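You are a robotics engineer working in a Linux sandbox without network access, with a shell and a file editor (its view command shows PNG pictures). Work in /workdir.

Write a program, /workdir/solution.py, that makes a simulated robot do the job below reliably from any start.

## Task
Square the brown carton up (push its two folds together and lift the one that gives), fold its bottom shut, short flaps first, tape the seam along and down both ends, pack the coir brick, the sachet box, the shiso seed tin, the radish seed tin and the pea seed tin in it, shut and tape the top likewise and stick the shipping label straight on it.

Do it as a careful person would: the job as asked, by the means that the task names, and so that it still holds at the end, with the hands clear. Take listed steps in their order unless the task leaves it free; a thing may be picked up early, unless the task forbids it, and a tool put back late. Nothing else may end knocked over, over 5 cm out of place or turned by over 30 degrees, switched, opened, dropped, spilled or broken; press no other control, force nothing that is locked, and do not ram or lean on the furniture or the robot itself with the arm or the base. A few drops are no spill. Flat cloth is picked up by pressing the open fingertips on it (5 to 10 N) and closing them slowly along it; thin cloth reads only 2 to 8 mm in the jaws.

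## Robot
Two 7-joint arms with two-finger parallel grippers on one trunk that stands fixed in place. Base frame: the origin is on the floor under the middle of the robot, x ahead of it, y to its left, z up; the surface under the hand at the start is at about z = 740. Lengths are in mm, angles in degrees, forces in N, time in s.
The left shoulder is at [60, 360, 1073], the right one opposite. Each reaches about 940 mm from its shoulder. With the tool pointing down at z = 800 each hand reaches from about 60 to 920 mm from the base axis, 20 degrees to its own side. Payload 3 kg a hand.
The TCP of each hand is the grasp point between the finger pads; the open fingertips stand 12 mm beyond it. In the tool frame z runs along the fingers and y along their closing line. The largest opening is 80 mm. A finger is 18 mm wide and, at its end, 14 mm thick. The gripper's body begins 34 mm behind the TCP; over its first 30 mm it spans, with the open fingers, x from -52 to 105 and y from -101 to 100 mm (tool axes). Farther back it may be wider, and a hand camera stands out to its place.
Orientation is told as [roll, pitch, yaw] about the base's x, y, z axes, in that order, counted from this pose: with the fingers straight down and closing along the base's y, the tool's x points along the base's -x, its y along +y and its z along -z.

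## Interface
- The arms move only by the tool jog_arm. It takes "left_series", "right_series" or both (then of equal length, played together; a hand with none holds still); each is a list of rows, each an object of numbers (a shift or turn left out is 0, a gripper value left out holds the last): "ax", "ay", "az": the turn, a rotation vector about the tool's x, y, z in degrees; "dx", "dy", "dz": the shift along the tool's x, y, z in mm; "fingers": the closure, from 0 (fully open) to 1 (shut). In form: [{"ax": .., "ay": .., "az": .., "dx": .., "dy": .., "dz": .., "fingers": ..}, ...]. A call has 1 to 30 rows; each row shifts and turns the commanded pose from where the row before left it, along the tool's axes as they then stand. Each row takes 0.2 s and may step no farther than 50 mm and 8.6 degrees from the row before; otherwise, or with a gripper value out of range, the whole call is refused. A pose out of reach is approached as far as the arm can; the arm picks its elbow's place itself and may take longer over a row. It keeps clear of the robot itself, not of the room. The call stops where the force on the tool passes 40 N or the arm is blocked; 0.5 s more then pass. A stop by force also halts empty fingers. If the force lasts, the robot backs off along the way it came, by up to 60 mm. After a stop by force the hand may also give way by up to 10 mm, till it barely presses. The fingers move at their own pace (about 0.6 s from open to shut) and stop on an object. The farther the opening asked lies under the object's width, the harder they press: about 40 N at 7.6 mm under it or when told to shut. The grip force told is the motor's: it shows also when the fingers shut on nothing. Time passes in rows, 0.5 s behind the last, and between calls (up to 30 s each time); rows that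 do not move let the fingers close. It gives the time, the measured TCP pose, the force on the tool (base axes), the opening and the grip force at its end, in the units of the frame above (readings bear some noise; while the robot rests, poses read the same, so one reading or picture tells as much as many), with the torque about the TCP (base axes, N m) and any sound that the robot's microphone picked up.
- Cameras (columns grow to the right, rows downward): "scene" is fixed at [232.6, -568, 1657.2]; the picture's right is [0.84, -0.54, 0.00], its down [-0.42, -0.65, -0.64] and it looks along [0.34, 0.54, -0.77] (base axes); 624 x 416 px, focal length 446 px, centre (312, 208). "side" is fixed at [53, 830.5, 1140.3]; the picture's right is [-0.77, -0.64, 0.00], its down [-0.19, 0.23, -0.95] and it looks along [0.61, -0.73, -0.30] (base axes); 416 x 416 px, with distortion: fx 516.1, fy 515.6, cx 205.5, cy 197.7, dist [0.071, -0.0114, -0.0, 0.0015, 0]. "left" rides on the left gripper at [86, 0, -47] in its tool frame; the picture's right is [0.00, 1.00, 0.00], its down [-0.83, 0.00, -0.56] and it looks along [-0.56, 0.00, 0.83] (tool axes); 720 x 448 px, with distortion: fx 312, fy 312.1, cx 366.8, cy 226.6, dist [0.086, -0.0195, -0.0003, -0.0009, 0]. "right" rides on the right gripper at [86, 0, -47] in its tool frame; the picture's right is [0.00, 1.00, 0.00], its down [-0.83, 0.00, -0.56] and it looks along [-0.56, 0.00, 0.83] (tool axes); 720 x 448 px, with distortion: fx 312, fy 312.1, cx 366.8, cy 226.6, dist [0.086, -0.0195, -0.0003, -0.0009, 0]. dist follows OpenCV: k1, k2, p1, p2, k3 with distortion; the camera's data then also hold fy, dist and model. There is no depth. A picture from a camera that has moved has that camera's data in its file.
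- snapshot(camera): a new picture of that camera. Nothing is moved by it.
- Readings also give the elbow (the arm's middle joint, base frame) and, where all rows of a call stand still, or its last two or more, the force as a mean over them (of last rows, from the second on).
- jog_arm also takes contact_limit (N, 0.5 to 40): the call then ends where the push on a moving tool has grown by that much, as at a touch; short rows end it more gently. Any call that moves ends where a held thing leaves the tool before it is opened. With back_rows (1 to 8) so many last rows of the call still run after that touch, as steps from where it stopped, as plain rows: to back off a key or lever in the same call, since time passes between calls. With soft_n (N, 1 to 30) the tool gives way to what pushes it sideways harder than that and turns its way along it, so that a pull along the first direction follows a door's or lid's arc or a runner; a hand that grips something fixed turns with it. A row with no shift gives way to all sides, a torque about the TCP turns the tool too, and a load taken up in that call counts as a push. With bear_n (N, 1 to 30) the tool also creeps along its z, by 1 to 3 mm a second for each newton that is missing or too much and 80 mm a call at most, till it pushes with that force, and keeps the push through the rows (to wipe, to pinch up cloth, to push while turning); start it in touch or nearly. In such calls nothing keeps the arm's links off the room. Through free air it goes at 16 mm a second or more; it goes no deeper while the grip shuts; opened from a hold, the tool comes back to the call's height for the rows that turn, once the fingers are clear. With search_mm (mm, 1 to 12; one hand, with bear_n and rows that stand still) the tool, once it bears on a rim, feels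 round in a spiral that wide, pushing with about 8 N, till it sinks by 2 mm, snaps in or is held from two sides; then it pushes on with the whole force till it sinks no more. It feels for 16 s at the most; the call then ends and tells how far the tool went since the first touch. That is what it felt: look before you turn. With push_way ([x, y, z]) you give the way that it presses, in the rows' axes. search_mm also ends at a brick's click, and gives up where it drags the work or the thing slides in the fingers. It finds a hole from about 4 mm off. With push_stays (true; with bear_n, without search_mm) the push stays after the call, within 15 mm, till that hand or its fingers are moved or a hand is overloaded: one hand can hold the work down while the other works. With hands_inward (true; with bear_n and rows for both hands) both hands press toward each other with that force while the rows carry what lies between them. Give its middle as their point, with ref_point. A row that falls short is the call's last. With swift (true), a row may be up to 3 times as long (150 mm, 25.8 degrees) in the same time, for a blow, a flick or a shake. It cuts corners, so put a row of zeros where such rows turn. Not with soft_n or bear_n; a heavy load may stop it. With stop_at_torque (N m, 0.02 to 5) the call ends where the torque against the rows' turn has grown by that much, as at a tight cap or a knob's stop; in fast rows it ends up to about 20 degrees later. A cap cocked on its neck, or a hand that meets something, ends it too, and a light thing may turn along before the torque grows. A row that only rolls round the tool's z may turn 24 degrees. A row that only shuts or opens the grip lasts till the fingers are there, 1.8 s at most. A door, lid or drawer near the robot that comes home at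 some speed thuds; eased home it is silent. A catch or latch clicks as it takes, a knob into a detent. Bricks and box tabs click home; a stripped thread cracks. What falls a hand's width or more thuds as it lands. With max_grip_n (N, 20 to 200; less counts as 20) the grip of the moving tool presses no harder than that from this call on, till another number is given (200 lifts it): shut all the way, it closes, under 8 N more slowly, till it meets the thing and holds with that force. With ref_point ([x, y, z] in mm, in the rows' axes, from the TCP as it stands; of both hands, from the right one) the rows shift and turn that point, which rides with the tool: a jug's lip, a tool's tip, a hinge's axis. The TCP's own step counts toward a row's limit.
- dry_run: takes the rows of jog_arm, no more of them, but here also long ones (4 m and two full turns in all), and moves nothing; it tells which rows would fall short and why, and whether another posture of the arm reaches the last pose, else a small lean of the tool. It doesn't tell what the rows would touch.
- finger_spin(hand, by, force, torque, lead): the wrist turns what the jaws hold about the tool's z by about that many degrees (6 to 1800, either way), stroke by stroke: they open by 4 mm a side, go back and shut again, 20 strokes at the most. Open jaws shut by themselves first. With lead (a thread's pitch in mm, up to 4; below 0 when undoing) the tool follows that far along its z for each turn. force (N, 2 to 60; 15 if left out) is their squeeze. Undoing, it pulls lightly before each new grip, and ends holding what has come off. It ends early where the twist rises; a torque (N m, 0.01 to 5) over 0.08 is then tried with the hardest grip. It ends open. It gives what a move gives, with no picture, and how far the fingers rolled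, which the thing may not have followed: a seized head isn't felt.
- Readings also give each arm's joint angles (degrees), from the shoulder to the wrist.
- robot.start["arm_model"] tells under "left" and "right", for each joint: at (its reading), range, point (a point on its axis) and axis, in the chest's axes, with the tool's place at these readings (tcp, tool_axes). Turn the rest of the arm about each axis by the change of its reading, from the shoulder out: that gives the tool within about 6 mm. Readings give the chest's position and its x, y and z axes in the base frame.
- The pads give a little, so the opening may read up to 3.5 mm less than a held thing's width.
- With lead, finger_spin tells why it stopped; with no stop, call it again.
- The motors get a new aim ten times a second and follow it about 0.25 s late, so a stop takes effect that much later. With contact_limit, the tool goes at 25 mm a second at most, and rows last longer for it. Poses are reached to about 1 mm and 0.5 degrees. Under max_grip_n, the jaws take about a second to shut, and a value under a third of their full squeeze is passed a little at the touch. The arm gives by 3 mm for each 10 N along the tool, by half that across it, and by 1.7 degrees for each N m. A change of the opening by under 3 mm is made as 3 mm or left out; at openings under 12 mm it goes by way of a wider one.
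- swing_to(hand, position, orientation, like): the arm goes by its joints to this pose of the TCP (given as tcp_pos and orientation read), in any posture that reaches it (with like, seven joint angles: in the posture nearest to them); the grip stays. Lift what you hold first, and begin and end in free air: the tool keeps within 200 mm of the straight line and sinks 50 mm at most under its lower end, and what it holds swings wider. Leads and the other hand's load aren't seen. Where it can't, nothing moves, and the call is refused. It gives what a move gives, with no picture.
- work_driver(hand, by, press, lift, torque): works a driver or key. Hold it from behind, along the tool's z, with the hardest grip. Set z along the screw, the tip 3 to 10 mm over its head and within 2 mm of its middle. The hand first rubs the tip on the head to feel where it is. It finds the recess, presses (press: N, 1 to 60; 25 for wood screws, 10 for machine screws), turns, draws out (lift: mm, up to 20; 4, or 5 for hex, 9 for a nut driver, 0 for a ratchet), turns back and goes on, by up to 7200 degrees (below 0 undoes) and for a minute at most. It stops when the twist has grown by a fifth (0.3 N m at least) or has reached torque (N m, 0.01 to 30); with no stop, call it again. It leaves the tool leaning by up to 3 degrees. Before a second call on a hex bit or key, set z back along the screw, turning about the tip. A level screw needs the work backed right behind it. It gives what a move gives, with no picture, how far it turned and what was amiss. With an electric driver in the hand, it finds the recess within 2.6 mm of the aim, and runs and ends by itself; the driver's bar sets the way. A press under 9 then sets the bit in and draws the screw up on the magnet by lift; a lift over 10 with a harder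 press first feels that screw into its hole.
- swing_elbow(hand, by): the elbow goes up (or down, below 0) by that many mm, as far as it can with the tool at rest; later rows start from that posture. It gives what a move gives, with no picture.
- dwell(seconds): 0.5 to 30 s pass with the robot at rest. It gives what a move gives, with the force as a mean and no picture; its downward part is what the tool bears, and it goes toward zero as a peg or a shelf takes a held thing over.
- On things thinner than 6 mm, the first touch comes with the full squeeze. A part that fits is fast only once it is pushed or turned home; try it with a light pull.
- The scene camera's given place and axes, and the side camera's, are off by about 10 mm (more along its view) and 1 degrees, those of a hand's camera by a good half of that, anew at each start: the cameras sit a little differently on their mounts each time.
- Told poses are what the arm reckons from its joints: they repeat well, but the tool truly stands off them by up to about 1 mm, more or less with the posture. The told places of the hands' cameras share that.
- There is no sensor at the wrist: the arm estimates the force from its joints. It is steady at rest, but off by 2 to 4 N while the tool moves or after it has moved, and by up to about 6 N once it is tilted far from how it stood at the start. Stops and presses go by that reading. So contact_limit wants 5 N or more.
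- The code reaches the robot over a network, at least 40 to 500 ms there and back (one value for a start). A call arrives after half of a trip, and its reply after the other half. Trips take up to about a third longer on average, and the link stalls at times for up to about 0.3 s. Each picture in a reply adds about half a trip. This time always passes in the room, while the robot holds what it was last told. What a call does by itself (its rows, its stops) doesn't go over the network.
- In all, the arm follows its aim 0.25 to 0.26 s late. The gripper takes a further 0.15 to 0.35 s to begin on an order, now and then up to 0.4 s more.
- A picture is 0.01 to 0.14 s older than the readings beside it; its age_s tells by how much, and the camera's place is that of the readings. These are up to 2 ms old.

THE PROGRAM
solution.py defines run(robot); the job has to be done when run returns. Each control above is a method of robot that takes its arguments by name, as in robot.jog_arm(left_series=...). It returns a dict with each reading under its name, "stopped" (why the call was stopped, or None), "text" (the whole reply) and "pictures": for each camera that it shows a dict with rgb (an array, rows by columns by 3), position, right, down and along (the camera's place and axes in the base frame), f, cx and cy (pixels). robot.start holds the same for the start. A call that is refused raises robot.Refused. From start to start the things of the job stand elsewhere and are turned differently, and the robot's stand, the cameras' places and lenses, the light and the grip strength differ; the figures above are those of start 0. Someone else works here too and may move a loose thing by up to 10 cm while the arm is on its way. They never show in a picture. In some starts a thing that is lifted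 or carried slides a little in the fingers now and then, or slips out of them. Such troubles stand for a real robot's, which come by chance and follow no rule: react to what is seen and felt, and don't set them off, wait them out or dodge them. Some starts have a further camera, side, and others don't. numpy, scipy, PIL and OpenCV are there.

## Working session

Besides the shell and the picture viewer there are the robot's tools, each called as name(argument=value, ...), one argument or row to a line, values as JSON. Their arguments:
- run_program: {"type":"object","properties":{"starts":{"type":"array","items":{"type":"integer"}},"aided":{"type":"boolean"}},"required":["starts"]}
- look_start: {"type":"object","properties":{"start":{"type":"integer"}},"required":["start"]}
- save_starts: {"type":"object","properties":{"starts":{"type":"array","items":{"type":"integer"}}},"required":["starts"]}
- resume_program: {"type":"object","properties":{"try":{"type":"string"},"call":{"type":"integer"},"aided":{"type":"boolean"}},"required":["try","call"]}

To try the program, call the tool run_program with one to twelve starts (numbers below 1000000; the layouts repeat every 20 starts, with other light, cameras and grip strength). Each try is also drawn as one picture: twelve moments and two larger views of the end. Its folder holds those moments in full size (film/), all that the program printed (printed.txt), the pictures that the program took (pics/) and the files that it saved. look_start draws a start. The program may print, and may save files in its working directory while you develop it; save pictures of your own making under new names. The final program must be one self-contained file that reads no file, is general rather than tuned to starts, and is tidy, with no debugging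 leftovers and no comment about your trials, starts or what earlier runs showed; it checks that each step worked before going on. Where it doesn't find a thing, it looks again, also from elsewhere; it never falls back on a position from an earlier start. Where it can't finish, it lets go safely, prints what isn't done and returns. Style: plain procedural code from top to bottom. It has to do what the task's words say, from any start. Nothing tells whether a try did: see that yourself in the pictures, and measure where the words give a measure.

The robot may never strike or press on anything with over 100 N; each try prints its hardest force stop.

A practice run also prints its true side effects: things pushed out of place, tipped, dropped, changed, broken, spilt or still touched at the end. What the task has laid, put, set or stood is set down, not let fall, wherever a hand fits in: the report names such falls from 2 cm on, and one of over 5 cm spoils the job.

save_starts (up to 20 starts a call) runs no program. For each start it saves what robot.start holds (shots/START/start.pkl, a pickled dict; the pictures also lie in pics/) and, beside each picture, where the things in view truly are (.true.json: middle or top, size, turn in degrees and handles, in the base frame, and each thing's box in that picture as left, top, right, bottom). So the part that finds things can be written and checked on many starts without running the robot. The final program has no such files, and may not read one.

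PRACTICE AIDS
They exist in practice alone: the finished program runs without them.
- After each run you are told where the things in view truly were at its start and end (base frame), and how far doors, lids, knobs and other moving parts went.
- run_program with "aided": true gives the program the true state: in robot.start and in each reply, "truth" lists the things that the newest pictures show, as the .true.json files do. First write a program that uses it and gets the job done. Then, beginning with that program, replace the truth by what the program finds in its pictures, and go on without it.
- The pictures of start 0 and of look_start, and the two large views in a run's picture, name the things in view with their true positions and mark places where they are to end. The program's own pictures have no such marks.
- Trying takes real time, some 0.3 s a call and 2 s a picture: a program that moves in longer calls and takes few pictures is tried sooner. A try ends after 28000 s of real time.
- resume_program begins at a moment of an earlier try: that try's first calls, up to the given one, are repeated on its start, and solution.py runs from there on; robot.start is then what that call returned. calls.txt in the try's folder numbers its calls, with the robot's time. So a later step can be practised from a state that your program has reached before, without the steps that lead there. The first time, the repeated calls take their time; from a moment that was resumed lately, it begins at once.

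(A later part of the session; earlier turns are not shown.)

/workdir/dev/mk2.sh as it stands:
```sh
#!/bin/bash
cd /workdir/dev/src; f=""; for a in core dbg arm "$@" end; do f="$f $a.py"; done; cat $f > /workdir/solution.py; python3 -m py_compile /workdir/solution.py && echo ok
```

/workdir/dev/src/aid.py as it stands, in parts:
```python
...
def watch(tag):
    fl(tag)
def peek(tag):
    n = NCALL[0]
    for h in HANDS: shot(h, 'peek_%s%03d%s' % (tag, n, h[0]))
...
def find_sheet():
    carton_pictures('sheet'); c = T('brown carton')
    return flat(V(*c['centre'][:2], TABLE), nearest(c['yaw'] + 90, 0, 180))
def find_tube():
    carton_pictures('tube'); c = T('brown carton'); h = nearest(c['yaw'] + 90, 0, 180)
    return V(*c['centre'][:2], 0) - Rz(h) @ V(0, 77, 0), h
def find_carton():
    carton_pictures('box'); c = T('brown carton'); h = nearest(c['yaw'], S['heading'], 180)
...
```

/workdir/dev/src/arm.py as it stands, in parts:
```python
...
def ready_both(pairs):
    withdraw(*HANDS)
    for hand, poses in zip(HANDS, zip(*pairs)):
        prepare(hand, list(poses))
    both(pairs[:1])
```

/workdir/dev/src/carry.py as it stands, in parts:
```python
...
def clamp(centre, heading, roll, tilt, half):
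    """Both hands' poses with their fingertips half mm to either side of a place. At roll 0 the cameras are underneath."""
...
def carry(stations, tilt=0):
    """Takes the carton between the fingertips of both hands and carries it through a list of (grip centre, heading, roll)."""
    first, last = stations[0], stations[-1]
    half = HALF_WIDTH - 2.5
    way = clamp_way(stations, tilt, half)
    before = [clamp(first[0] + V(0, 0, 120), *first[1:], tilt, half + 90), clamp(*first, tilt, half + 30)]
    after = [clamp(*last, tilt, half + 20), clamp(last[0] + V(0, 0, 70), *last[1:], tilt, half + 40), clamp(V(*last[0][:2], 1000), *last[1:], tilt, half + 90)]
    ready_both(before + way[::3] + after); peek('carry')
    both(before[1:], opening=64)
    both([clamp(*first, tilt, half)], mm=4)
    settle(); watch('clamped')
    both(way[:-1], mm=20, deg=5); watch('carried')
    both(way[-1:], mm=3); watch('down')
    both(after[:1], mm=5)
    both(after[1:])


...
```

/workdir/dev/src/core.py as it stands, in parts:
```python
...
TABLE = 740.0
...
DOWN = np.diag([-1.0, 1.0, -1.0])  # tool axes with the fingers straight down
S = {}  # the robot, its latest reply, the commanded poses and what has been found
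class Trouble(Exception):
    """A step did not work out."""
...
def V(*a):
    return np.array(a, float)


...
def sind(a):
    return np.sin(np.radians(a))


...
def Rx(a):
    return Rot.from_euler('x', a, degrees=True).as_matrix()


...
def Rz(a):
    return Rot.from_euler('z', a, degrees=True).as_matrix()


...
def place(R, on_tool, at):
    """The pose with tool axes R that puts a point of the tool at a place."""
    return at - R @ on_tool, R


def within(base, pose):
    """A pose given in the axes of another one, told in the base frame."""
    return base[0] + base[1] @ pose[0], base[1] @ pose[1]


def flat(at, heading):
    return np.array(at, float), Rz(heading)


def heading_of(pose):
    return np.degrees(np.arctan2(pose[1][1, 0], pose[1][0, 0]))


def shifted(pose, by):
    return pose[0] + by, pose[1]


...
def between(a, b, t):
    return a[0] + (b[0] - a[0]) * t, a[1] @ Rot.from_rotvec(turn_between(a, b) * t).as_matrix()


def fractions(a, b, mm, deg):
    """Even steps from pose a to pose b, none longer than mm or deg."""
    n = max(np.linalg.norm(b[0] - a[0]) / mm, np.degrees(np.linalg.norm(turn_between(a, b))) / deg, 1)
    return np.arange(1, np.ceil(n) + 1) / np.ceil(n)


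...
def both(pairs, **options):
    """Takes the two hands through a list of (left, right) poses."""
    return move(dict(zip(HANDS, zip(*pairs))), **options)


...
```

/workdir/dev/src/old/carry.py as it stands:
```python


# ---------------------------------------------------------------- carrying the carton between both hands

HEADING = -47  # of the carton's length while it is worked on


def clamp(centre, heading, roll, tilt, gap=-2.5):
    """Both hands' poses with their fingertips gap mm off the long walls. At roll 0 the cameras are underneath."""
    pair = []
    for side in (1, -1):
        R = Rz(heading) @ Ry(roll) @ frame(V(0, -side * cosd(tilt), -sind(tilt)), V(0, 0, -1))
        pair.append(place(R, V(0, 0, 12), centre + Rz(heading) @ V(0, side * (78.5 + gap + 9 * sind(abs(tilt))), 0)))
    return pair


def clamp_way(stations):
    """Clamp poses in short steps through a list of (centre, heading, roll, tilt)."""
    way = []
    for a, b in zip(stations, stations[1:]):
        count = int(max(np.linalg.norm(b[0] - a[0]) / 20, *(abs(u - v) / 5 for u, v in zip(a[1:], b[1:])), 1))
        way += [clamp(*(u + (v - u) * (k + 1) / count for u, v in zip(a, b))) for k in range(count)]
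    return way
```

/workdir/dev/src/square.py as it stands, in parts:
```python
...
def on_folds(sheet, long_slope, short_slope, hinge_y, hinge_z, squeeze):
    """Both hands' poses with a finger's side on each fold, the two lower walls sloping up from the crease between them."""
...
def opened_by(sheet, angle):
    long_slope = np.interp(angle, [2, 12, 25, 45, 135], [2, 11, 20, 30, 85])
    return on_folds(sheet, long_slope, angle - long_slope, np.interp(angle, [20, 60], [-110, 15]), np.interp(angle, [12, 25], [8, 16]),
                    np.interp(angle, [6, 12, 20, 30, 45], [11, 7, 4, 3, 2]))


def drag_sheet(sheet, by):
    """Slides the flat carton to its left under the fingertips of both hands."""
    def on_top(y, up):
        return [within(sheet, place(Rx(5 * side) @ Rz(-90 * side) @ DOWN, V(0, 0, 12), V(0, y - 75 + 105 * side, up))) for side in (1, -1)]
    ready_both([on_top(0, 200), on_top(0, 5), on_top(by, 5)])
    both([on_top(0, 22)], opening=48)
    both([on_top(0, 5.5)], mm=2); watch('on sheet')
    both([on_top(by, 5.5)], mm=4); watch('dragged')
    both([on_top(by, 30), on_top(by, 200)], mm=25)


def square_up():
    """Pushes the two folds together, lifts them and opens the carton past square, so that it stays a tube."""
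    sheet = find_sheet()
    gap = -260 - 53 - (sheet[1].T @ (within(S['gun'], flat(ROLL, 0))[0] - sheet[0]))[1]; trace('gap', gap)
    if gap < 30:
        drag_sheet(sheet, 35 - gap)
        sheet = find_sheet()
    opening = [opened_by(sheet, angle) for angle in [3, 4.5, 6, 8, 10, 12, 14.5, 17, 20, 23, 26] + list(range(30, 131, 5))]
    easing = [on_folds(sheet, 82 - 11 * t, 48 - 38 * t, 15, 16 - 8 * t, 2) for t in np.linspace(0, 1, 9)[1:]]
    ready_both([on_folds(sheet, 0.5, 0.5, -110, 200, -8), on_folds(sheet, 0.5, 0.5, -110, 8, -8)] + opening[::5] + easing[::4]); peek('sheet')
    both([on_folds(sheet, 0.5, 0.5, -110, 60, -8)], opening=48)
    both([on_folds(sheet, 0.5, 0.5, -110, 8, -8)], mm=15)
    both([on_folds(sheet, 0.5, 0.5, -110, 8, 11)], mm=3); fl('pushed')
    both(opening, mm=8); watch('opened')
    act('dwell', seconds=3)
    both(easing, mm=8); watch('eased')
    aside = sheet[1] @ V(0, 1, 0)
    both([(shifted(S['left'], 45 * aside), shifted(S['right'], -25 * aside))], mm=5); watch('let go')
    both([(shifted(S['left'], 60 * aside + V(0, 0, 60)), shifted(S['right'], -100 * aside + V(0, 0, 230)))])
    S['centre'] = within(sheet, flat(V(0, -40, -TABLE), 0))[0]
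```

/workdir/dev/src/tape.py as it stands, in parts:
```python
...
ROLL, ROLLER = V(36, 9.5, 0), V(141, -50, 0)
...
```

View /tmp/m.png

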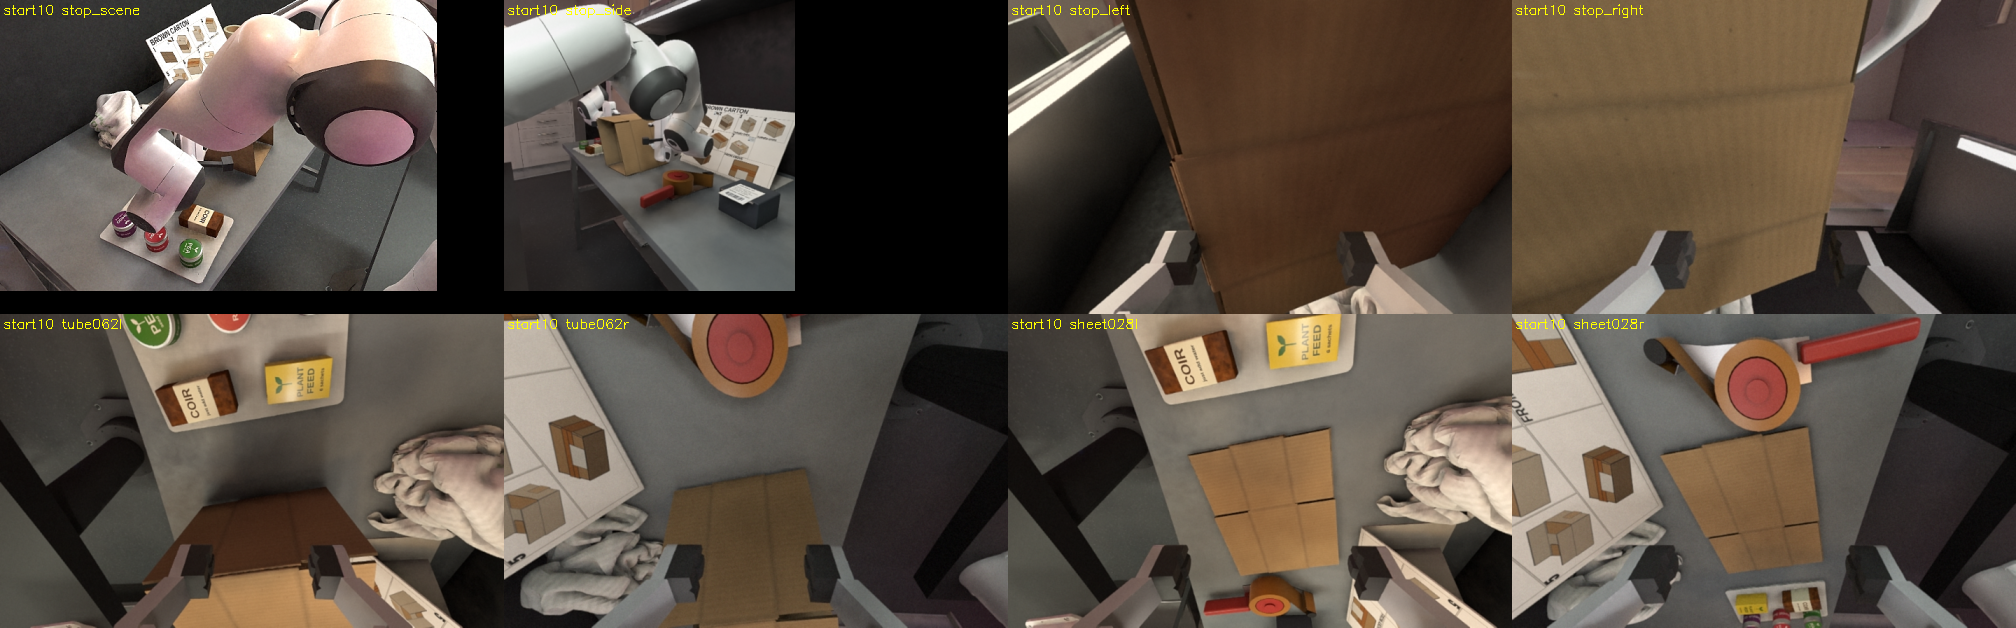

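```bash
cd /workdir/dev/src; python3 - <<'EOF'
s = open('square.py').read()
i = s.index('def drag_sheet'); j = s.index('def square_up')
s = s[:i] + '''def on_sheet(sheet, up):
    return [within(sheet, place(Rx(5 * side) @ Rz(-90 * side) @ DOWN, V(0, 0, 12), V(0, 105 * side - 75, up))) for side in (1, -1)]


def lay_sheet_straight():
    """Slides the flat carton under the fingertips of both hands till it lies straight, with room for a hand beside the gun."""
    goal = flat(V(S['spot'][0], within(S['gun'], flat(ROLL, 0))[0][1] + 347, TABLE), 0)
    for attempt in range(4):
        sheet = find_sheet()
        if (abs(sheet[0] - goal[0]) < V(25, 4 + attempt, 1)).all() and abs(heading_of(sheet)) < 3:
            return sheet
        way = [on_sheet(between(sheet, goal, t), 7.5) for t in fractions(sheet, goal, 15, 3)]
        ready_both([on_sheet(sheet, 200), on_sheet(sheet, 7)] + way[::3]); peek('drag')
        both([on_sheet(sheet, 22)], opening=48)
        both([on_sheet(sheet, 7.5)], mm=2); watch('on sheet')
        both(way, mm=8); watch('dragged')
        both([on_sheet(goal, 30), on_sheet(goal, 200)], mm=25)
        S['centre'] = goal[0] + V(0, -75, -TABLE)
    raise Trouble('the flat carton does not stay where it is put')


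''' + s[j:]
i = s.index("    sheet = find_sheet()\n    gap"); j = s.index("    opening = [")
s = s[:i] + "    sheet = lay_sheet_straight()\n" + s[j:]
s = s.replace("on_folds(sheet, 82 - 11 * t, 48 - 38 * t, 15, 16 - 8 * t, 2) for t in np.linspace(0, 1, 9)[1:]]", "on_folds(sheet, 82, 48 - 26 * t, 15, 16 - 4 * t, 2) for t in np.linspace(0, 1, 7)[1:]]").replace('easing[::4]', 'easing[1::2]')
s = s.replace("[11, 7, 4, 3, 2]", "[8, 6, 4, 3, 2]").replace("-110, 8, 11)", "-110, 8.5, 8)").replace("-110, 8, -8)", "-110, 8.5, -7)").replace("[12, 25], [8, 16]", "[12, 25], [9, 16]")
s = s.replace("""    both([(shifted(S['left'], 45 * aside), shifted(S['right'], -25 * aside))], mm=5); watch('let go')
""", """    both([(S['left'], shifted(S['right'], -25 * aside))], mm=2); watch('right off')
    both([(shifted(S['left'], 55 * aside), S['right'])], mm=5); watch('let go')
""")
s = s.replace("V(0, -40, -TABLE)", "V(0, -30, -TABLE)")
open('square.py', 'w').write(s)
s = open('aid.py').read()
s = s.replace("- Rz(h) @ V(0, 77, 0), h\ndef find_carton", "- Rz(h) @ V(0, 77 / sind(c['tilt']) - (900 - c['centre'][2]) / np.tan(np.radians(c['tilt'])), 0), h\ndef find_carton")
open('aid.py', 'w').write(s)
s = open('carry.py').read()
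s = s.replace("clamp(*first, tilt, half + 30)]", "clamp(*first, tilt, half + 40)]")
open('carry.py', 'w').write(s)
EOF
../mk2.sh square carry flaps tape pack label aid t9; cat > /workdir/dev/lg.sh <<'EOF'
#!/bin/bash
# lg.sh run_dir [lines]
grep -v "swung\|^ready\|  best\|  plan\|^    [~^ ]" /workdir/runs/$1/log.txt | cut -c1-${3:-190} | tail -${2:-20}
EOF
chmod +x /workdir/dev/lg.sh
```

```text
ok
```

run_program(
  starts=[5],
  aided=true,
)

```text
start 5: the program ran to its end; ended at 977 s after 604 calls; force stops 1, the hardest at 49 N; side effects: kit carton back top is still touched; kit carton front top is still touched; picture: runs/091_start5/film.png
truly, at the start (base frame, mm): brown carton middle [425.0, 116.0, 742.0], turned -59.0 degrees; coir brick middle [422.0, 396.0, 763.0], turned 77.0 degrees; brown carton inside top [387.0, 93.0, 818.0], turned -59.0 degrees; sachet box middle [557.0, 359.0, 761.0], turned 70.0 degrees; shiso seed tin middle [604.0, 443.0, 766.0], turned 66.0 degrees; radish seed tin middle [515.0, 468.0, 766.0], turned 76.0 degrees; pea seed tin middle [426.0, 493.0, 766.0], turned 86.0 degrees; shipping label middle [483.0, -409.0, 815.0], turned -90.0 degrees; brown carton back top flap middle [579.0, 34.0, 751.0], turned to 0.0 degrees (shut 90.0, open 0.0); brown carton back wall middle [503.0, -12.0, 751.0], turned to 178.0 degrees (shut 90.0, open 0.0); brown carton right wall middle [521.0, -42.0, 744.0], turned to 2.0 degrees (shut 90.0, open 0.0); picking board middle [502.0, 422.0, 743.0], turned 74.0 degrees; brown carton back bottom flap middle [427.0, -58.0, 751.0], turned to 0.0 degrees (shut 90.0, open 0.0); brown carton right bottom flap middle [449.0, -86.0, 744.0], turned to -0.0 degrees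 (shut 90.0, open 0.0); brown carton front top flap middle [501.0, 162.0, 742.0], turned to 0.0 degrees (shut 90.0, open 0.0); red tape gun middle [498.0, -236.0, 769.0], turned 11.0 degrees
truly, at the end (base frame, mm): brown carton middle [501.0, -41.0, 792.0], turned 179.0 degrees; shipping label middle [483.0, -409.0, 815.0], turned -90.0 degrees; brown carton front top flap middle [501.0, -29.0, 879.0], turned to 18.4 degrees (shut 90.0, open 0.0); brown carton back top flap middle [502.0, 95.0, 877.0], turned to 27.5 degrees (shut 90.0, open 0.0); brown carton right top flap middle [428.0, 38.0, 842.0], turned to 85.1 degrees (shut 90.0, open 0.0); brown carton back wall middle [503.0, 113.0, 792.0], turned to 90.7 degrees (shut 90.0, open 0.0); brown carton front bottom flap middle [502.0, -3.0, 742.0], turned to 90.0 degrees (shut 90.0, open 0.0); brown carton right wall middle [390.0, 38.0, 792.0], turned to 89.3 degrees (shut 90.0, open 0.0); red tape gun middle [477.0, -229.0, 769.0], turned 0.0 degrees; picking board middle [502.0, 422.0, 743.0], turned 74.0 degrees; white t-shirt middle [826.0, 230.0, 782.0], its own corners (two of the hem, then the upper outer ends) [[703.0, 228.0, 744.0], [841.0, 250.0, 741.0], [734.0, 105.0, 742.0], [753.0, 292.0, 741.0]], the middle of its top edge [955.0, 201.0, 744.0], 13% lying open; carton leaflet middle [863.0, -173.0, 873.0], turned -90.0 degrees; label feeder middle [516.0, -409.0, 777.0], turned -90.0 degrees
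truly, parts that move: brown carton back top flap turns from 90 (shut) to 0 (open) degrees: 0 at the start, -115.3 to 27.5 on the way, 27.5 at the end; brown carton back wall turns from 90 (shut) to 0 (open) degrees: 178 at the start, 45 to 178 on the way, 90.7 at the end; brown carton right wall turns from 90 (shut) to 0 (open) degrees: 2 at the start, 2 to 135 on the way, 89.3 at the end; brown carton back bottom flap turns from 90 (shut) to 0 (open) degrees: 0 at the start, -89.1 to 90.3 on the way, 90 at the end; brown carton right bottom flap turns from 90 (shut) to 0 (open) degrees: -0 at the start, -0 to 152.4 on the way, 89.7 at the end; brown carton front top flap turns from 90 (shut) to 0 (open) degrees: 0 at the start, -116.2 to 18.4 on the way, 18.4 at the end; brown carton left top flap turns from 90 (shut) to 0 (open) degrees: 0 at the start, -125.5 to 138.9 on the way, 82.6 at the end; brown carton left wall turns from 90 (shut) to 0 (open) degrees: 2 at the start, 2 to 135 on the way, 89.3 at the end
solution.py:409: UserWarning: Gimbal lock detected. Setting third angle to zero since it is not possible to uniquely determine all angles.
  if free > -10 and all(swing(hand, q) for q in halts):
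```

```bash
/workdir/dev/lg.sh 091_start5 60
```

```text
end #405 t=642 c=[488.0, -62.0, 853.0] yaw 91.0 tilt 87 [92.5] frB=90 leB=90 | FL[-1.2 -0.3 -0.6] FR[ 0.4  0.3 -0.9]
clamped #413 t=658 c=[489.0, -60.0, 854.0] yaw 90.0 tilt 88 [92.5] baB=90 frB=90 leB=90 | FL[-2.4 13.2 -0.6] FR[ 1.6 -9.5  4.7]
carried #414 t=663 c=[502.0, -47.0, 797.0] yaw 179.0 tilt 89 [92.5] baB=90 frB=90 leB=90 | FL[-2.3  7.2 -2.3] FR[ 3.6 -2.8  1. ]
down #415 t=665 c=[502.0, -48.0, 792.0] yaw 180.0 tilt 90 [92.5] baB=90 frB=90 leB=90 | FL[-4.   7.6  3.1] FR[ 3.2 -3.   6. ]
   MOVED #417 red tape gun [481.0, -214.0, 769.0] 1.0 -> [477.0, -229.0, 769.0] 0.0 L [543.2, 208.2, 1002.3] R [544.9, -150.4, 1002.1]
MARK upright 417 t=668
box #423 t=681 c=[501.0, -48.0, 792.0] yaw 180.0 tilt 90 [92.5]  | FL[-0.8  0.9 -0.5] FR[-0.1 -0.8  0. ]
carton [501.  29.   0.] 0.0
pushed #430 t=693 c=[501.0, -48.0, 792.0] yaw 180.0 tilt 90 [92.5] baB=90 baT=-115 frB=90 frT=-116 leB=90 | FL[-0.5  2.   4.2] FR[ 0.4 -0.5  5.5]
box #438 t=704 c=[500.0, -48.0, 792.0] yaw 180.0 tilt 90 [92.5] baT=-66 frT=-66 | FL[-0.8 -0.5 -0.5] FR[ 0.6  1.  -1.1]
carton [500.  29.   0.] 0.0
pushed #448 t=723 c=[501.0, -48.0, 792.0] yaw 179.0 tilt 90 [92.5] baB=90 leB=90 leT=-124 riB=90 riT=-126 | FL[-0.4  0.   4.8] FR[-0.2 -0.2  4.3]
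MARK splayed 450 t=730
box #456 t=740 c=[501.0, -48.0, 792.0] yaw 179.0 tilt 90 [92.5] baT=-66 frT=-66 leT=-72 riT=-73 | FL[-1.1 -0.1  0.7] FR[0.5 0.2 0. ]
carton [502.3  29.    0. ] -1.0
coir brick width 51.5 41.0
{'name': 'coir brick', 'centre': [530.0, 49.0, 926.0], 'size': [52.0, 100.0, 34.0], 'yaw': -1.0, 'tilt': 19, 'foot_top_z': [901.0, 951.0]} [-2.2  0.9 -0.7]
touch False [525.1  45.2 791.3] [525.1  45.2 791.3] [525.4  45.1 791.2]
packed (array([ 36.3,  21.6, 764. ]), 0)
sachet box width 46.3 41.5
{'name': 'sachet box', 'centre': [462.0, 56.0, 926.0], 'size': [48.0, 85.0, 30.0], 'yaw': 0.0, 'tilt': 19, 'foot_top_z': [904.0, 948.0]} [-1.1  1.5 -0.5]
touch False [466.4  53.3 788.7] [466.5  53.4 788.9] [467.4  53.1 789.4]
packed (array([-47.8,  27.2, 762. ]), 0)
shiso seed tin width 51.8 41.2
{'name': 'shiso seed tin', 'centre': [478.0, -16.0, 929.0], 'size': [54.0, 54.0, 40.0], 'yaw': 66.0, 'tilt': 14, 'foot_top_z': [901.0, 957.0]} [-1.6  0.1 -0.2]
touch False [483.1 -11.6 796.9] [482.9 -11.7 796.9] [480.3 -11.1 797.6]
packed (array([-24.6, -45.4, 766. ]), 6)
radish seed tin width 52.4 40.8
{'name': 'radish seed tin', 'centre': [500.0, 74.0, 949.0], 'size': [54.0, 54.0, 40.0], 'yaw': 75.0, 'tilt': 0, 'foot_top_z': [929.0, 969.0]} [-1.3  0.3 -0.1]
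   #530 t=857 ["stopped in row 10 (left hand): the force on the tool changed by as much as was asked; the commanded pose now lies on the row's line, as far along as the tool got"]
touch True [500.4  71.3 815.5] [500.3  71.3 815.4] [497.1  71.  814.6]
packed (array([ -5.1,  45.9, 799. ]), 4)
pea seed tin width 52.4 40.8
{'name': 'pea seed tin', 'centre': [502.0, 16.0, 952.0], 'size': [54.0, 54.0, 40.0], 'yaw': 86.0, 'tilt': 0, 'foot_top_z': [932.0, 972.0]} [-1.   0.1  0.6]
   #549 t=886 ["stopped in row 10 (left hand): the force on the tool changed by as much as was asked; the commanded pose now lies on the row's line, as far along as the tool got"]
touch True [502.2  14.5 820.1] [502.1  14.5 820.1] [502.1  12.9 817.6]
packed (array([  0.8, -11. , 803. ]), 7)
MARK packed 555 t=892
box #561 t=897 c=[501.0, -48.0, 792.0] yaw 179.0 tilt 90 [92.5] baT=-66 frT=-66 leT=-72 riT=-73 | FL[-1.5 -0.7  0.6] FR[-0.3  0.7 -0.5]
carton [502.3  29.    0. ] -1.0
pushed #568 t=914 c=[503.0, -47.0, 792.0] yaw 179.0 tilt 90 [87.5] baT=-66 frT=-66 leB=90 leT=8 riB=90 riT=9 | FL[ 1.6 -1.3 -0.9] FR[-2.3  0.6  0.2]
box #576 t=928 c=[503.0, -47.0, 792.0] yaw 179.0 tilt 90 [92.5] baT=-66 frT=-66 leT=-13 riT=-12 | FL[-1.8 -0.9  0.1] FR[-0.3 -0.2 -0.5]
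carton [504.3  30.    0. ] -1.0
pushed #584 t=948 c=[506.0, -47.0, 792.0] yaw 179.0 tilt 90 [92.5] frB=90 leB=90 leT=139 riB=90 riT=144 | FL[-19.3  -0.7  17.3] FR[10.6  1.4  7.7]
box #592 t=964 c=[506.0, -47.0, 792.0] yaw 179.0 tilt 90 [92.5] baT=-66 frT=-66 leT=81 riT=84 | FL[-1.9 -0.5 -0.2] FR[0.7 0.  0.2]
carton [507.3  30.    0. ] -1.0
   #600 t=977 ['stops so far: 1, the hardest at 49 N', 'stopped in row 10 (left hand): the force on the tool passed its limit at 49 N (the readings are from after the stop); the commanded po
  File "solution.py", line 601, in work_flaps
    both(stroke, mm=8); watch('pushed')
  File "solution.py", line 166, in both
    return move(dict(zip(HANDS, zip(*pairs))), **options)
  File "solution.py", line 154, in move
    raise Trouble(reply['stopped'] or 'a hand fell short of its aim')
<run_path>.Trouble: stopped in row 10 (left hand): the force on the tool passed its limit at 49 N (the readings are from after the stop); the commanded pose is now the measured one

TROUBLE stopped in row 10 (left hand): the force on the tool passed its limit at 49 N (the readings are from after the stop); the commanded pose is now the measured one
 qL [-48.  26.  72. 140.  -8.  24. -63.] qR [-50.  78.  86. 128. -78.  58. -13.]
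 #600 t=977 c=[501.0, -41.0, 792.0] yaw 179.0 tilt 90 [90.7] baB=90 baT=27 frB=90 frT=18 leT=82 riT=85 | FL[0.1 2.8 2.1] FR[ 0.1 -3.6  1.9]
left [509.8  95.6 914.6] [0.1, -22.9, -90.7]
right [511.2 -36.5 911.8] [-0.3, -22.1, 88.6]
```

```bash
/workdir/dev/lg.sh 091_start5 400 170 | grep -v "^carton\|^wall\|^low\|^high\|^pressed\|^end\|^off\|^back\|^near\|^MARK" | head -62; grep "^pushed" /workdir/runs/081_start16/log.txt | tail -5 | cut -c1-170
```

```text
spot [498.  14.   0.] label [ 483. -409.  815.] gun [ 498. -236.  769.]
sheet #30 t=32 c=[425.0, 116.0, 742.0] yaw -59.0 tilt 0 [2.0]  | FL[-0.1  1.8  0.6] FR[-0.3 -0.6 -0.9]
on sheet #37 t=41 c=[425.0, 117.0, 742.0] yaw -59.0 tilt 0 [178.0]  | FL[-2.2  3.7 12.7] FR[-3.4 -3.1 14.6]
dragged #38 t=46 c=[497.0, 128.0, 742.0] yaw -89.0 tilt 0 [178.0]  | FL[-5.6  3.7 11.5] FR[-1.1 -2.3 12.4]
sheet #45 t=52 c=[497.0, 128.0, 742.0] yaw -89.0 tilt 0 [178.0]  | FL[-1.1  1.7  0.6] FR[ 0.8  0.4 -0.4]
pushed #53 t=60 c=[497.0, 128.0, 742.0] yaw -89.0 tilt 0 [178.0]  | FL[-0.3 21.3  3. ] FR[ -1.  -22.2   4. ]
opened #56 t=75 c=[496.0, 159.0, 851.0] yaw -90.0 tilt 83 [45.0]  | FL[-1.5  5.   7.4] FR[ 0.5 -2.6 -2.9]
eased #58 t=81 c=[496.0, 160.0, 851.0] yaw -89.0 tilt 82 [71.9]  | FL[-4.2  3.2 16.1] FR[1.7 1.2 1.2]
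right off #59 t=84 c=[496.0, 159.0, 852.0] yaw -89.0 tilt 82 [98.3]  | FL[-4.4  3.4 17.9] FR[0.  2.  0.9]
let go #60 t=88 c=[495.0, 176.0, 848.0] yaw -89.0 tilt 73 [107.1]  | FL[-1.3  0.5  0.8] FR[0.2 1.7 0.7]
tube #67 t=94 c=[495.0, 176.0, 848.0] yaw -89.0 tilt 73 [107.1]  | FL[-0.5  0.3 -0.6] FR[0.3 0.9 0. ]
clamped #75 t=109 c=[497.0, 176.0, 851.0] yaw -89.0 tilt 79 [100.9]  | FL[-1.7 14.8  5.4] FR[ -1.2 -17.4   8.4]
carried #77 t=117 c=[495.0, 91.0, 872.0] yaw -180.0 tilt 90 [92.0]  | FL[-1.2  6.3 -1.5] FR[ 0.5 -1.9  1.3]
down #78 t=119 c=[495.0, 91.0, 866.0] yaw -180.0 tilt 90 [92.1]  | FL[-2.   6.3  2.3] FR[ 1.3 -1.6  3.7]
box #89 t=135 c=[495.0, 91.0, 866.0] yaw -180.0 tilt 90 [92.1]  | FL[-0.6  0.6  0.8] FR[ 0.1  1.1 -0.6]
pushed #96 t=148 c=[495.0, 92.0, 866.0] yaw -180.0 tilt 90 [92.0] baB=-89 frB=-89 | FL[-0.2 -0.4  5.5] FR[0.6 2.2 5.4]
box #104 t=158 c=[494.0, 92.0, 866.0] yaw -180.0 tilt 90 [92.2] baB=-50 frB=-50 | FL[0.6 0.8 1. ] FR[1.1 0.3 0.8]
pushed #115 t=180 c=[495.0, 91.0, 866.0] yaw -179.0 tilt 90 [92.1] frB=-55 leB=155 riB=152 | FL[-6.3  1.9  7.4] FR[ 4.4 -0.6  4.7]
box #123 t=196 c=[495.0, 92.0, 866.0] yaw -179.0 tilt 90 [92.2] baB=-50 frB=-50 leB=90 riB=88 | FL[-1.2  0.7  0.3] FR[-0.4 -0.1  0.1]
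pushed #131 t=211 c=[497.0, 92.0, 866.0] yaw -179.0 tilt 90 [92.6] baB=83 frB=86 leB=90 riB=90 | FL[-1.5 -3.4  7.5] FR[-0.7  4.1  7.7]
box #143 t=231 c=[497.0, 93.0, 866.0] yaw -179.0 tilt 90 [92.6] baB=44 frB=47 leB=90 riB=89 | FL[-0.4  0.2  0.7] FR[ 0.6 -0.1 -0.6]
caged #150 t=239 c=[497.0, 94.0, 866.0] yaw -179.0 tilt 90 [92.6] baB=44 frB=47 leB=90 riB=89 | FL[-0.8  6.6 -0.7] FR[-0.6 -5.8  0.1]
turned #151 t=243 c=[564.0, 81.0, 866.0] yaw 130.0 tilt 90 [92.6] baB=44 frB=47 leB=90 riB=89 | FL[ 1.8  2.6 -0.4] FR[-1.1 -2.7 -0.1]
box #159 t=253 c=[564.0, 81.0, 866.0] yaw 130.0 tilt 90 [92.6] baB=44 frB=47 leB=90 riB=89 | FL[-1.  -0.6  0.7] FR[ 0.7 -0.1 -0.6]
gun ([498.0, -236.0, 769.0], 11.0)
gun ([483.0, -216.0, 769.0], 1.0)
held #182 t=289 c=[564.0, 81.0, 866.0] yaw 130.0 tilt 90 [92.6] baB=90 frB=90 leB=90 riB=90 | FL[-2.   0.6 17.7] FR[-0.2 -0.9  0.4]
gripped #192 roller [302.8 -97.8 769. ] F [0.9 1.6 2.8] Ty -0.07 w 22.0 gun [-1.   0.4 -0.4] FL [-1.5 -2.3 17.6] [564, 81] 130 
grip 40.9
top 0.0 #220 roller [103.8   0.9 931.9] F [-2.   2.2  0. ] Ty 0.00 w 22.0 gun [ 1.4  0.1 -0.6] FL [-1.8 -0.2 17.9] [564, 82] 130 
   #224 t=359 ['heard: snap']
box #242 t=389 c=[563.0, 81.0, 866.0] yaw 130.0 tilt 90 [92.6] baB=90 frB=90 leB=90 riB=90 | FL[-0.4  0.5  0.6] FR[-0.2 -0.9 -0.4]
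caged #251 t=401 c=[563.0, 81.0, 866.0] yaw 130.0 tilt 90 [92.6] baB=90 frB=90 leB=90 riB=90 | FL[2.5 1.9 1. ] FR[-0.7 -2.1  0.6]
turned #253 t=409 c=[455.0, 104.0, 866.0] yaw -140.0 tilt 90 [92.6] baB=90 frB=90 leB=90 riB=90 | FL[-5.5  6.8  0.1] FR[ 5.6 -7.2 -0.9]
box #261 t=418 c=[455.0, 104.0, 866.0] yaw -140.0 tilt 90 [92.6] baB=90 frB=90 leB=90 riB=90 | FL[-1.2  0.5  0.2] FR[ 0.8  0.1 -0.3]
caged #272 t=433 c=[454.0, 104.0, 866.0] yaw -137.0 tilt 90 [87.4] baB=90 frB=90 leB=90 riB=90 | FL[ 1.7  2.1 -1. ] FR[-1.8 -1.   0.2]
turned #273 t=440 c=[418.0, -28.0, 866.0] yaw -47.0 tilt 90 [92.6] baB=90 leB=90 riB=90 | FL[-6.3  6.9 -0.2] FR[ 3.9 -6.1  0.2]
box #282 t=449 c=[417.0, -28.0, 866.0] yaw -47.0 tilt 90 [92.6] baB=90 frB=90 leB=90 riB=90 | FL[0.2 0.7 0. ] FR[ 1.   0.3 -0.4]
caged #291 t=461 c=[418.0, -28.0, 866.0] yaw -47.0 tilt 90 [92.6] baB=90 frB=90 leB=90 riB=90 | FL[ 4.8  5.5 -0.4] FR[-5.1 -5.6 -1.2]
turned #292 t=462 c=[434.0, -5.0, 866.0] yaw -50.0 tilt 90 [92.6] baB=90 frB=90 leB=90 riB=90 | FL[ 3.5  2.5 -0.2] FR[-4.6 -3.8 -1.3]
box #300 t=471 c=[434.0, -5.0, 866.0] yaw -50.0 tilt 90 [92.6] baB=90 frB=90 leB=90 riB=90 | FL[-0.6  0.2  0.3] FR[-0.3  1.1  0.8]
gun ([482.0, -215.0, 769.0], 1.0)
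held #309 t=486 c=[434.0, -5.0, 866.0] yaw -50.0 tilt 90 [92.6] baB=90 frB=90 leB=90 riB=90 | FL[-3.4  4.1 20.2] FR[ 1.7 -0.5 -0.1]
gripped #319 roller [317.8 -96.7 768.1] F [-0.5  0.   5. ] Ty -0.18 w 22.0 gun [ 0.8 -0.1  0.3] FL [-3.6 -0.7 20.6] [434, -5] -50 
grip 41.0
top 0.0 #341 roller [102.3   0.6 932.8] F [-0.2  3.   0.6] Ty 0.18 w 22.0 gun [2.  0.3 0.7] FL [-2.9 -0.5 20.5] [434, -5] -50 ['rip']
   #345 t=549 ['heard: snap']
box #363 t=579 c=[434.0, -5.0, 866.0] yaw -50.0 tilt 90 [92.6] baB=90 frB=90 leB=90 riB=90 | FL[-0.8 -0.4 -1.9] FR[-0.1  0.6 -0.7]
caged #372 t=592 c=[434.0, -4.0, 866.0] yaw -50.0 tilt 90 [92.6] baB=90 frB=90 leB=90 riB=90 | FL[3.  4.7 0.5] FR[-4.7 -3.4 -0.1]
turned #373 t=596 c=[490.0, -62.0, 866.0] yaw 0.0 tilt 90 [92.6] baB=90 frB=90 leB=90 riB=90 | FL[ 0.1  5.7 -1.9] FR[-0.2 -5.1  0.5]
box #381 t=603 c=[490.0, -62.0, 866.0] yaw 0.0 tilt 90 [92.6] baB=90 frB=90 leB=90 riB=90 | FL[-1.3 -0.4 -0.4] FR[ 1.1 -0.1 -0.1]
clamped #395 t=622 c=[491.0, -62.0, 866.0] yaw 0.0 tilt 90 [92.6] baB=90 frB=90 leB=90 riB=90 | FL[-2.4  8.7 -0.3] FR[ 0.5 -7.8  2.1]
carried #396 t=628 c=[488.0, -63.0, 864.0] yaw -179.0 tilt 90 [92.6] baB=90 frB=90 leB=90 riB=90 | FL[-2.1  8.2 -3. ] FR[ 1.  -5.8  1.1]
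down #397 t=630 c=[488.0, -63.0, 857.0] yaw 92.0 tilt 89 [92.6] baB=90 frB=90 leB=90 riB=90 | FL[-2.   7.2  4.2] FR[ 1.3 -6.9  8.6]
clamped #413 t=658 c=[489.0, -60.0, 854.0] yaw 90.0 tilt 88 [92.5] baB=90 frB=90 leB=90 | FL[-2.4 13.2 -0.6] FR[ 1.6 -9.5  4.7]
carried #414 t=663 c=[502.0, -47.0, 797.0] yaw 179.0 tilt 89 [92.5] baB=90 frB=90 leB=90 | FL[-2.3  7.2 -2.3] FR[ 3.6 -2.8  1. ]
down #415 t=665 c=[502.0, -48.0, 792.0] yaw 180.0 tilt 90 [92.5] baB=90 frB=90 leB=90 | FL[-4.   7.6  3.1] FR[ 3.2 -3.   6. ]
   MOVED #417 red tape gun [481.0, -214.0, 769.0] 1.0 -> [477.0, -229.0, 769.0] 0.0 L [543.2, 208.2, 1002.3] R [544.9, -150.4, 1002.1]
box #423 t=681 c=[501.0, -48.0, 792.0] yaw 180.0 tilt 90 [92.5]  | FL[-0.8  0.9 -0.5] FR[-0.1 -0.8  0. ]
pushed #430 t=693 c=[501.0, -48.0, 792.0] yaw 180.0 tilt 90 [92.5] baB=90 baT=-115 frB=90 frT=-116 leB=90 | FL[-0.5  2.   4.2] FR[ 0.4 -0.5  5.5]
box #438 t=704 c=[500.0, -48.0, 792.0] yaw 180.0 tilt 90 [92.5] baT=-66 frT=-66 | FL[-0.8 -0.5 -0.5] FR[ 0.6  1.  -1.1]
pushed #448 t=723 c=[501.0, -48.0, 792.0] yaw 179.0 tilt 90 [92.5] baB=90 leB=90 leT=-124 riB=90 riT=-126 | FL[-0.4  0.   4.8] FR[-0.2 -0.2  4.3]
pushed #416 t=689 c=[557.0, 93.0, 793.0] yaw 0.0 tilt 90 [91.0] baB=90 baT=-116 frB=90 frT=-114 leB=90 riB=90 | FL[-0.6  4.8  5.5] FR[ 0.1 -0.5  6.1]
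pushed #432 t=720 c=[557.0, 94.0, 792.0] yaw -1.0 tilt 90 [91.0] baB=90 frB=90 leB=90 leT=-124 riB=90 riT=-124 | FL[0.7 1.6 5.5] FR[-2.2  1.4  2. ]
pushed #587 t=957 c=[554.0, 94.0, 792.0] yaw 0.0 tilt 90 [89.0] baT=-67 frT=-66 leB=90 leT=6 riB=90 riT=8 | FL[2.3 0.7 0.6] FR[-0.8  0.4 -0.2]
pushed #605 t=992 c=[552.0, 94.0, 792.0] yaw 0.0 tilt 90 [91.0] baB=90 frB=90 leT=144 riB=90 riT=156 | FL[-5.2 -0.2  3.6] FR[8.5 0.2 8.2]
pushed #625 t=1031 c=[553.0, 92.0, 792.0] yaw -1.0 tilt 90 [90.9] baB=90 baT=88 frT=86 leB=90 leT=90 riT=92 | FL[ 0.4 -3.3  8.8] FR[0.6 4.1 9.1]
```

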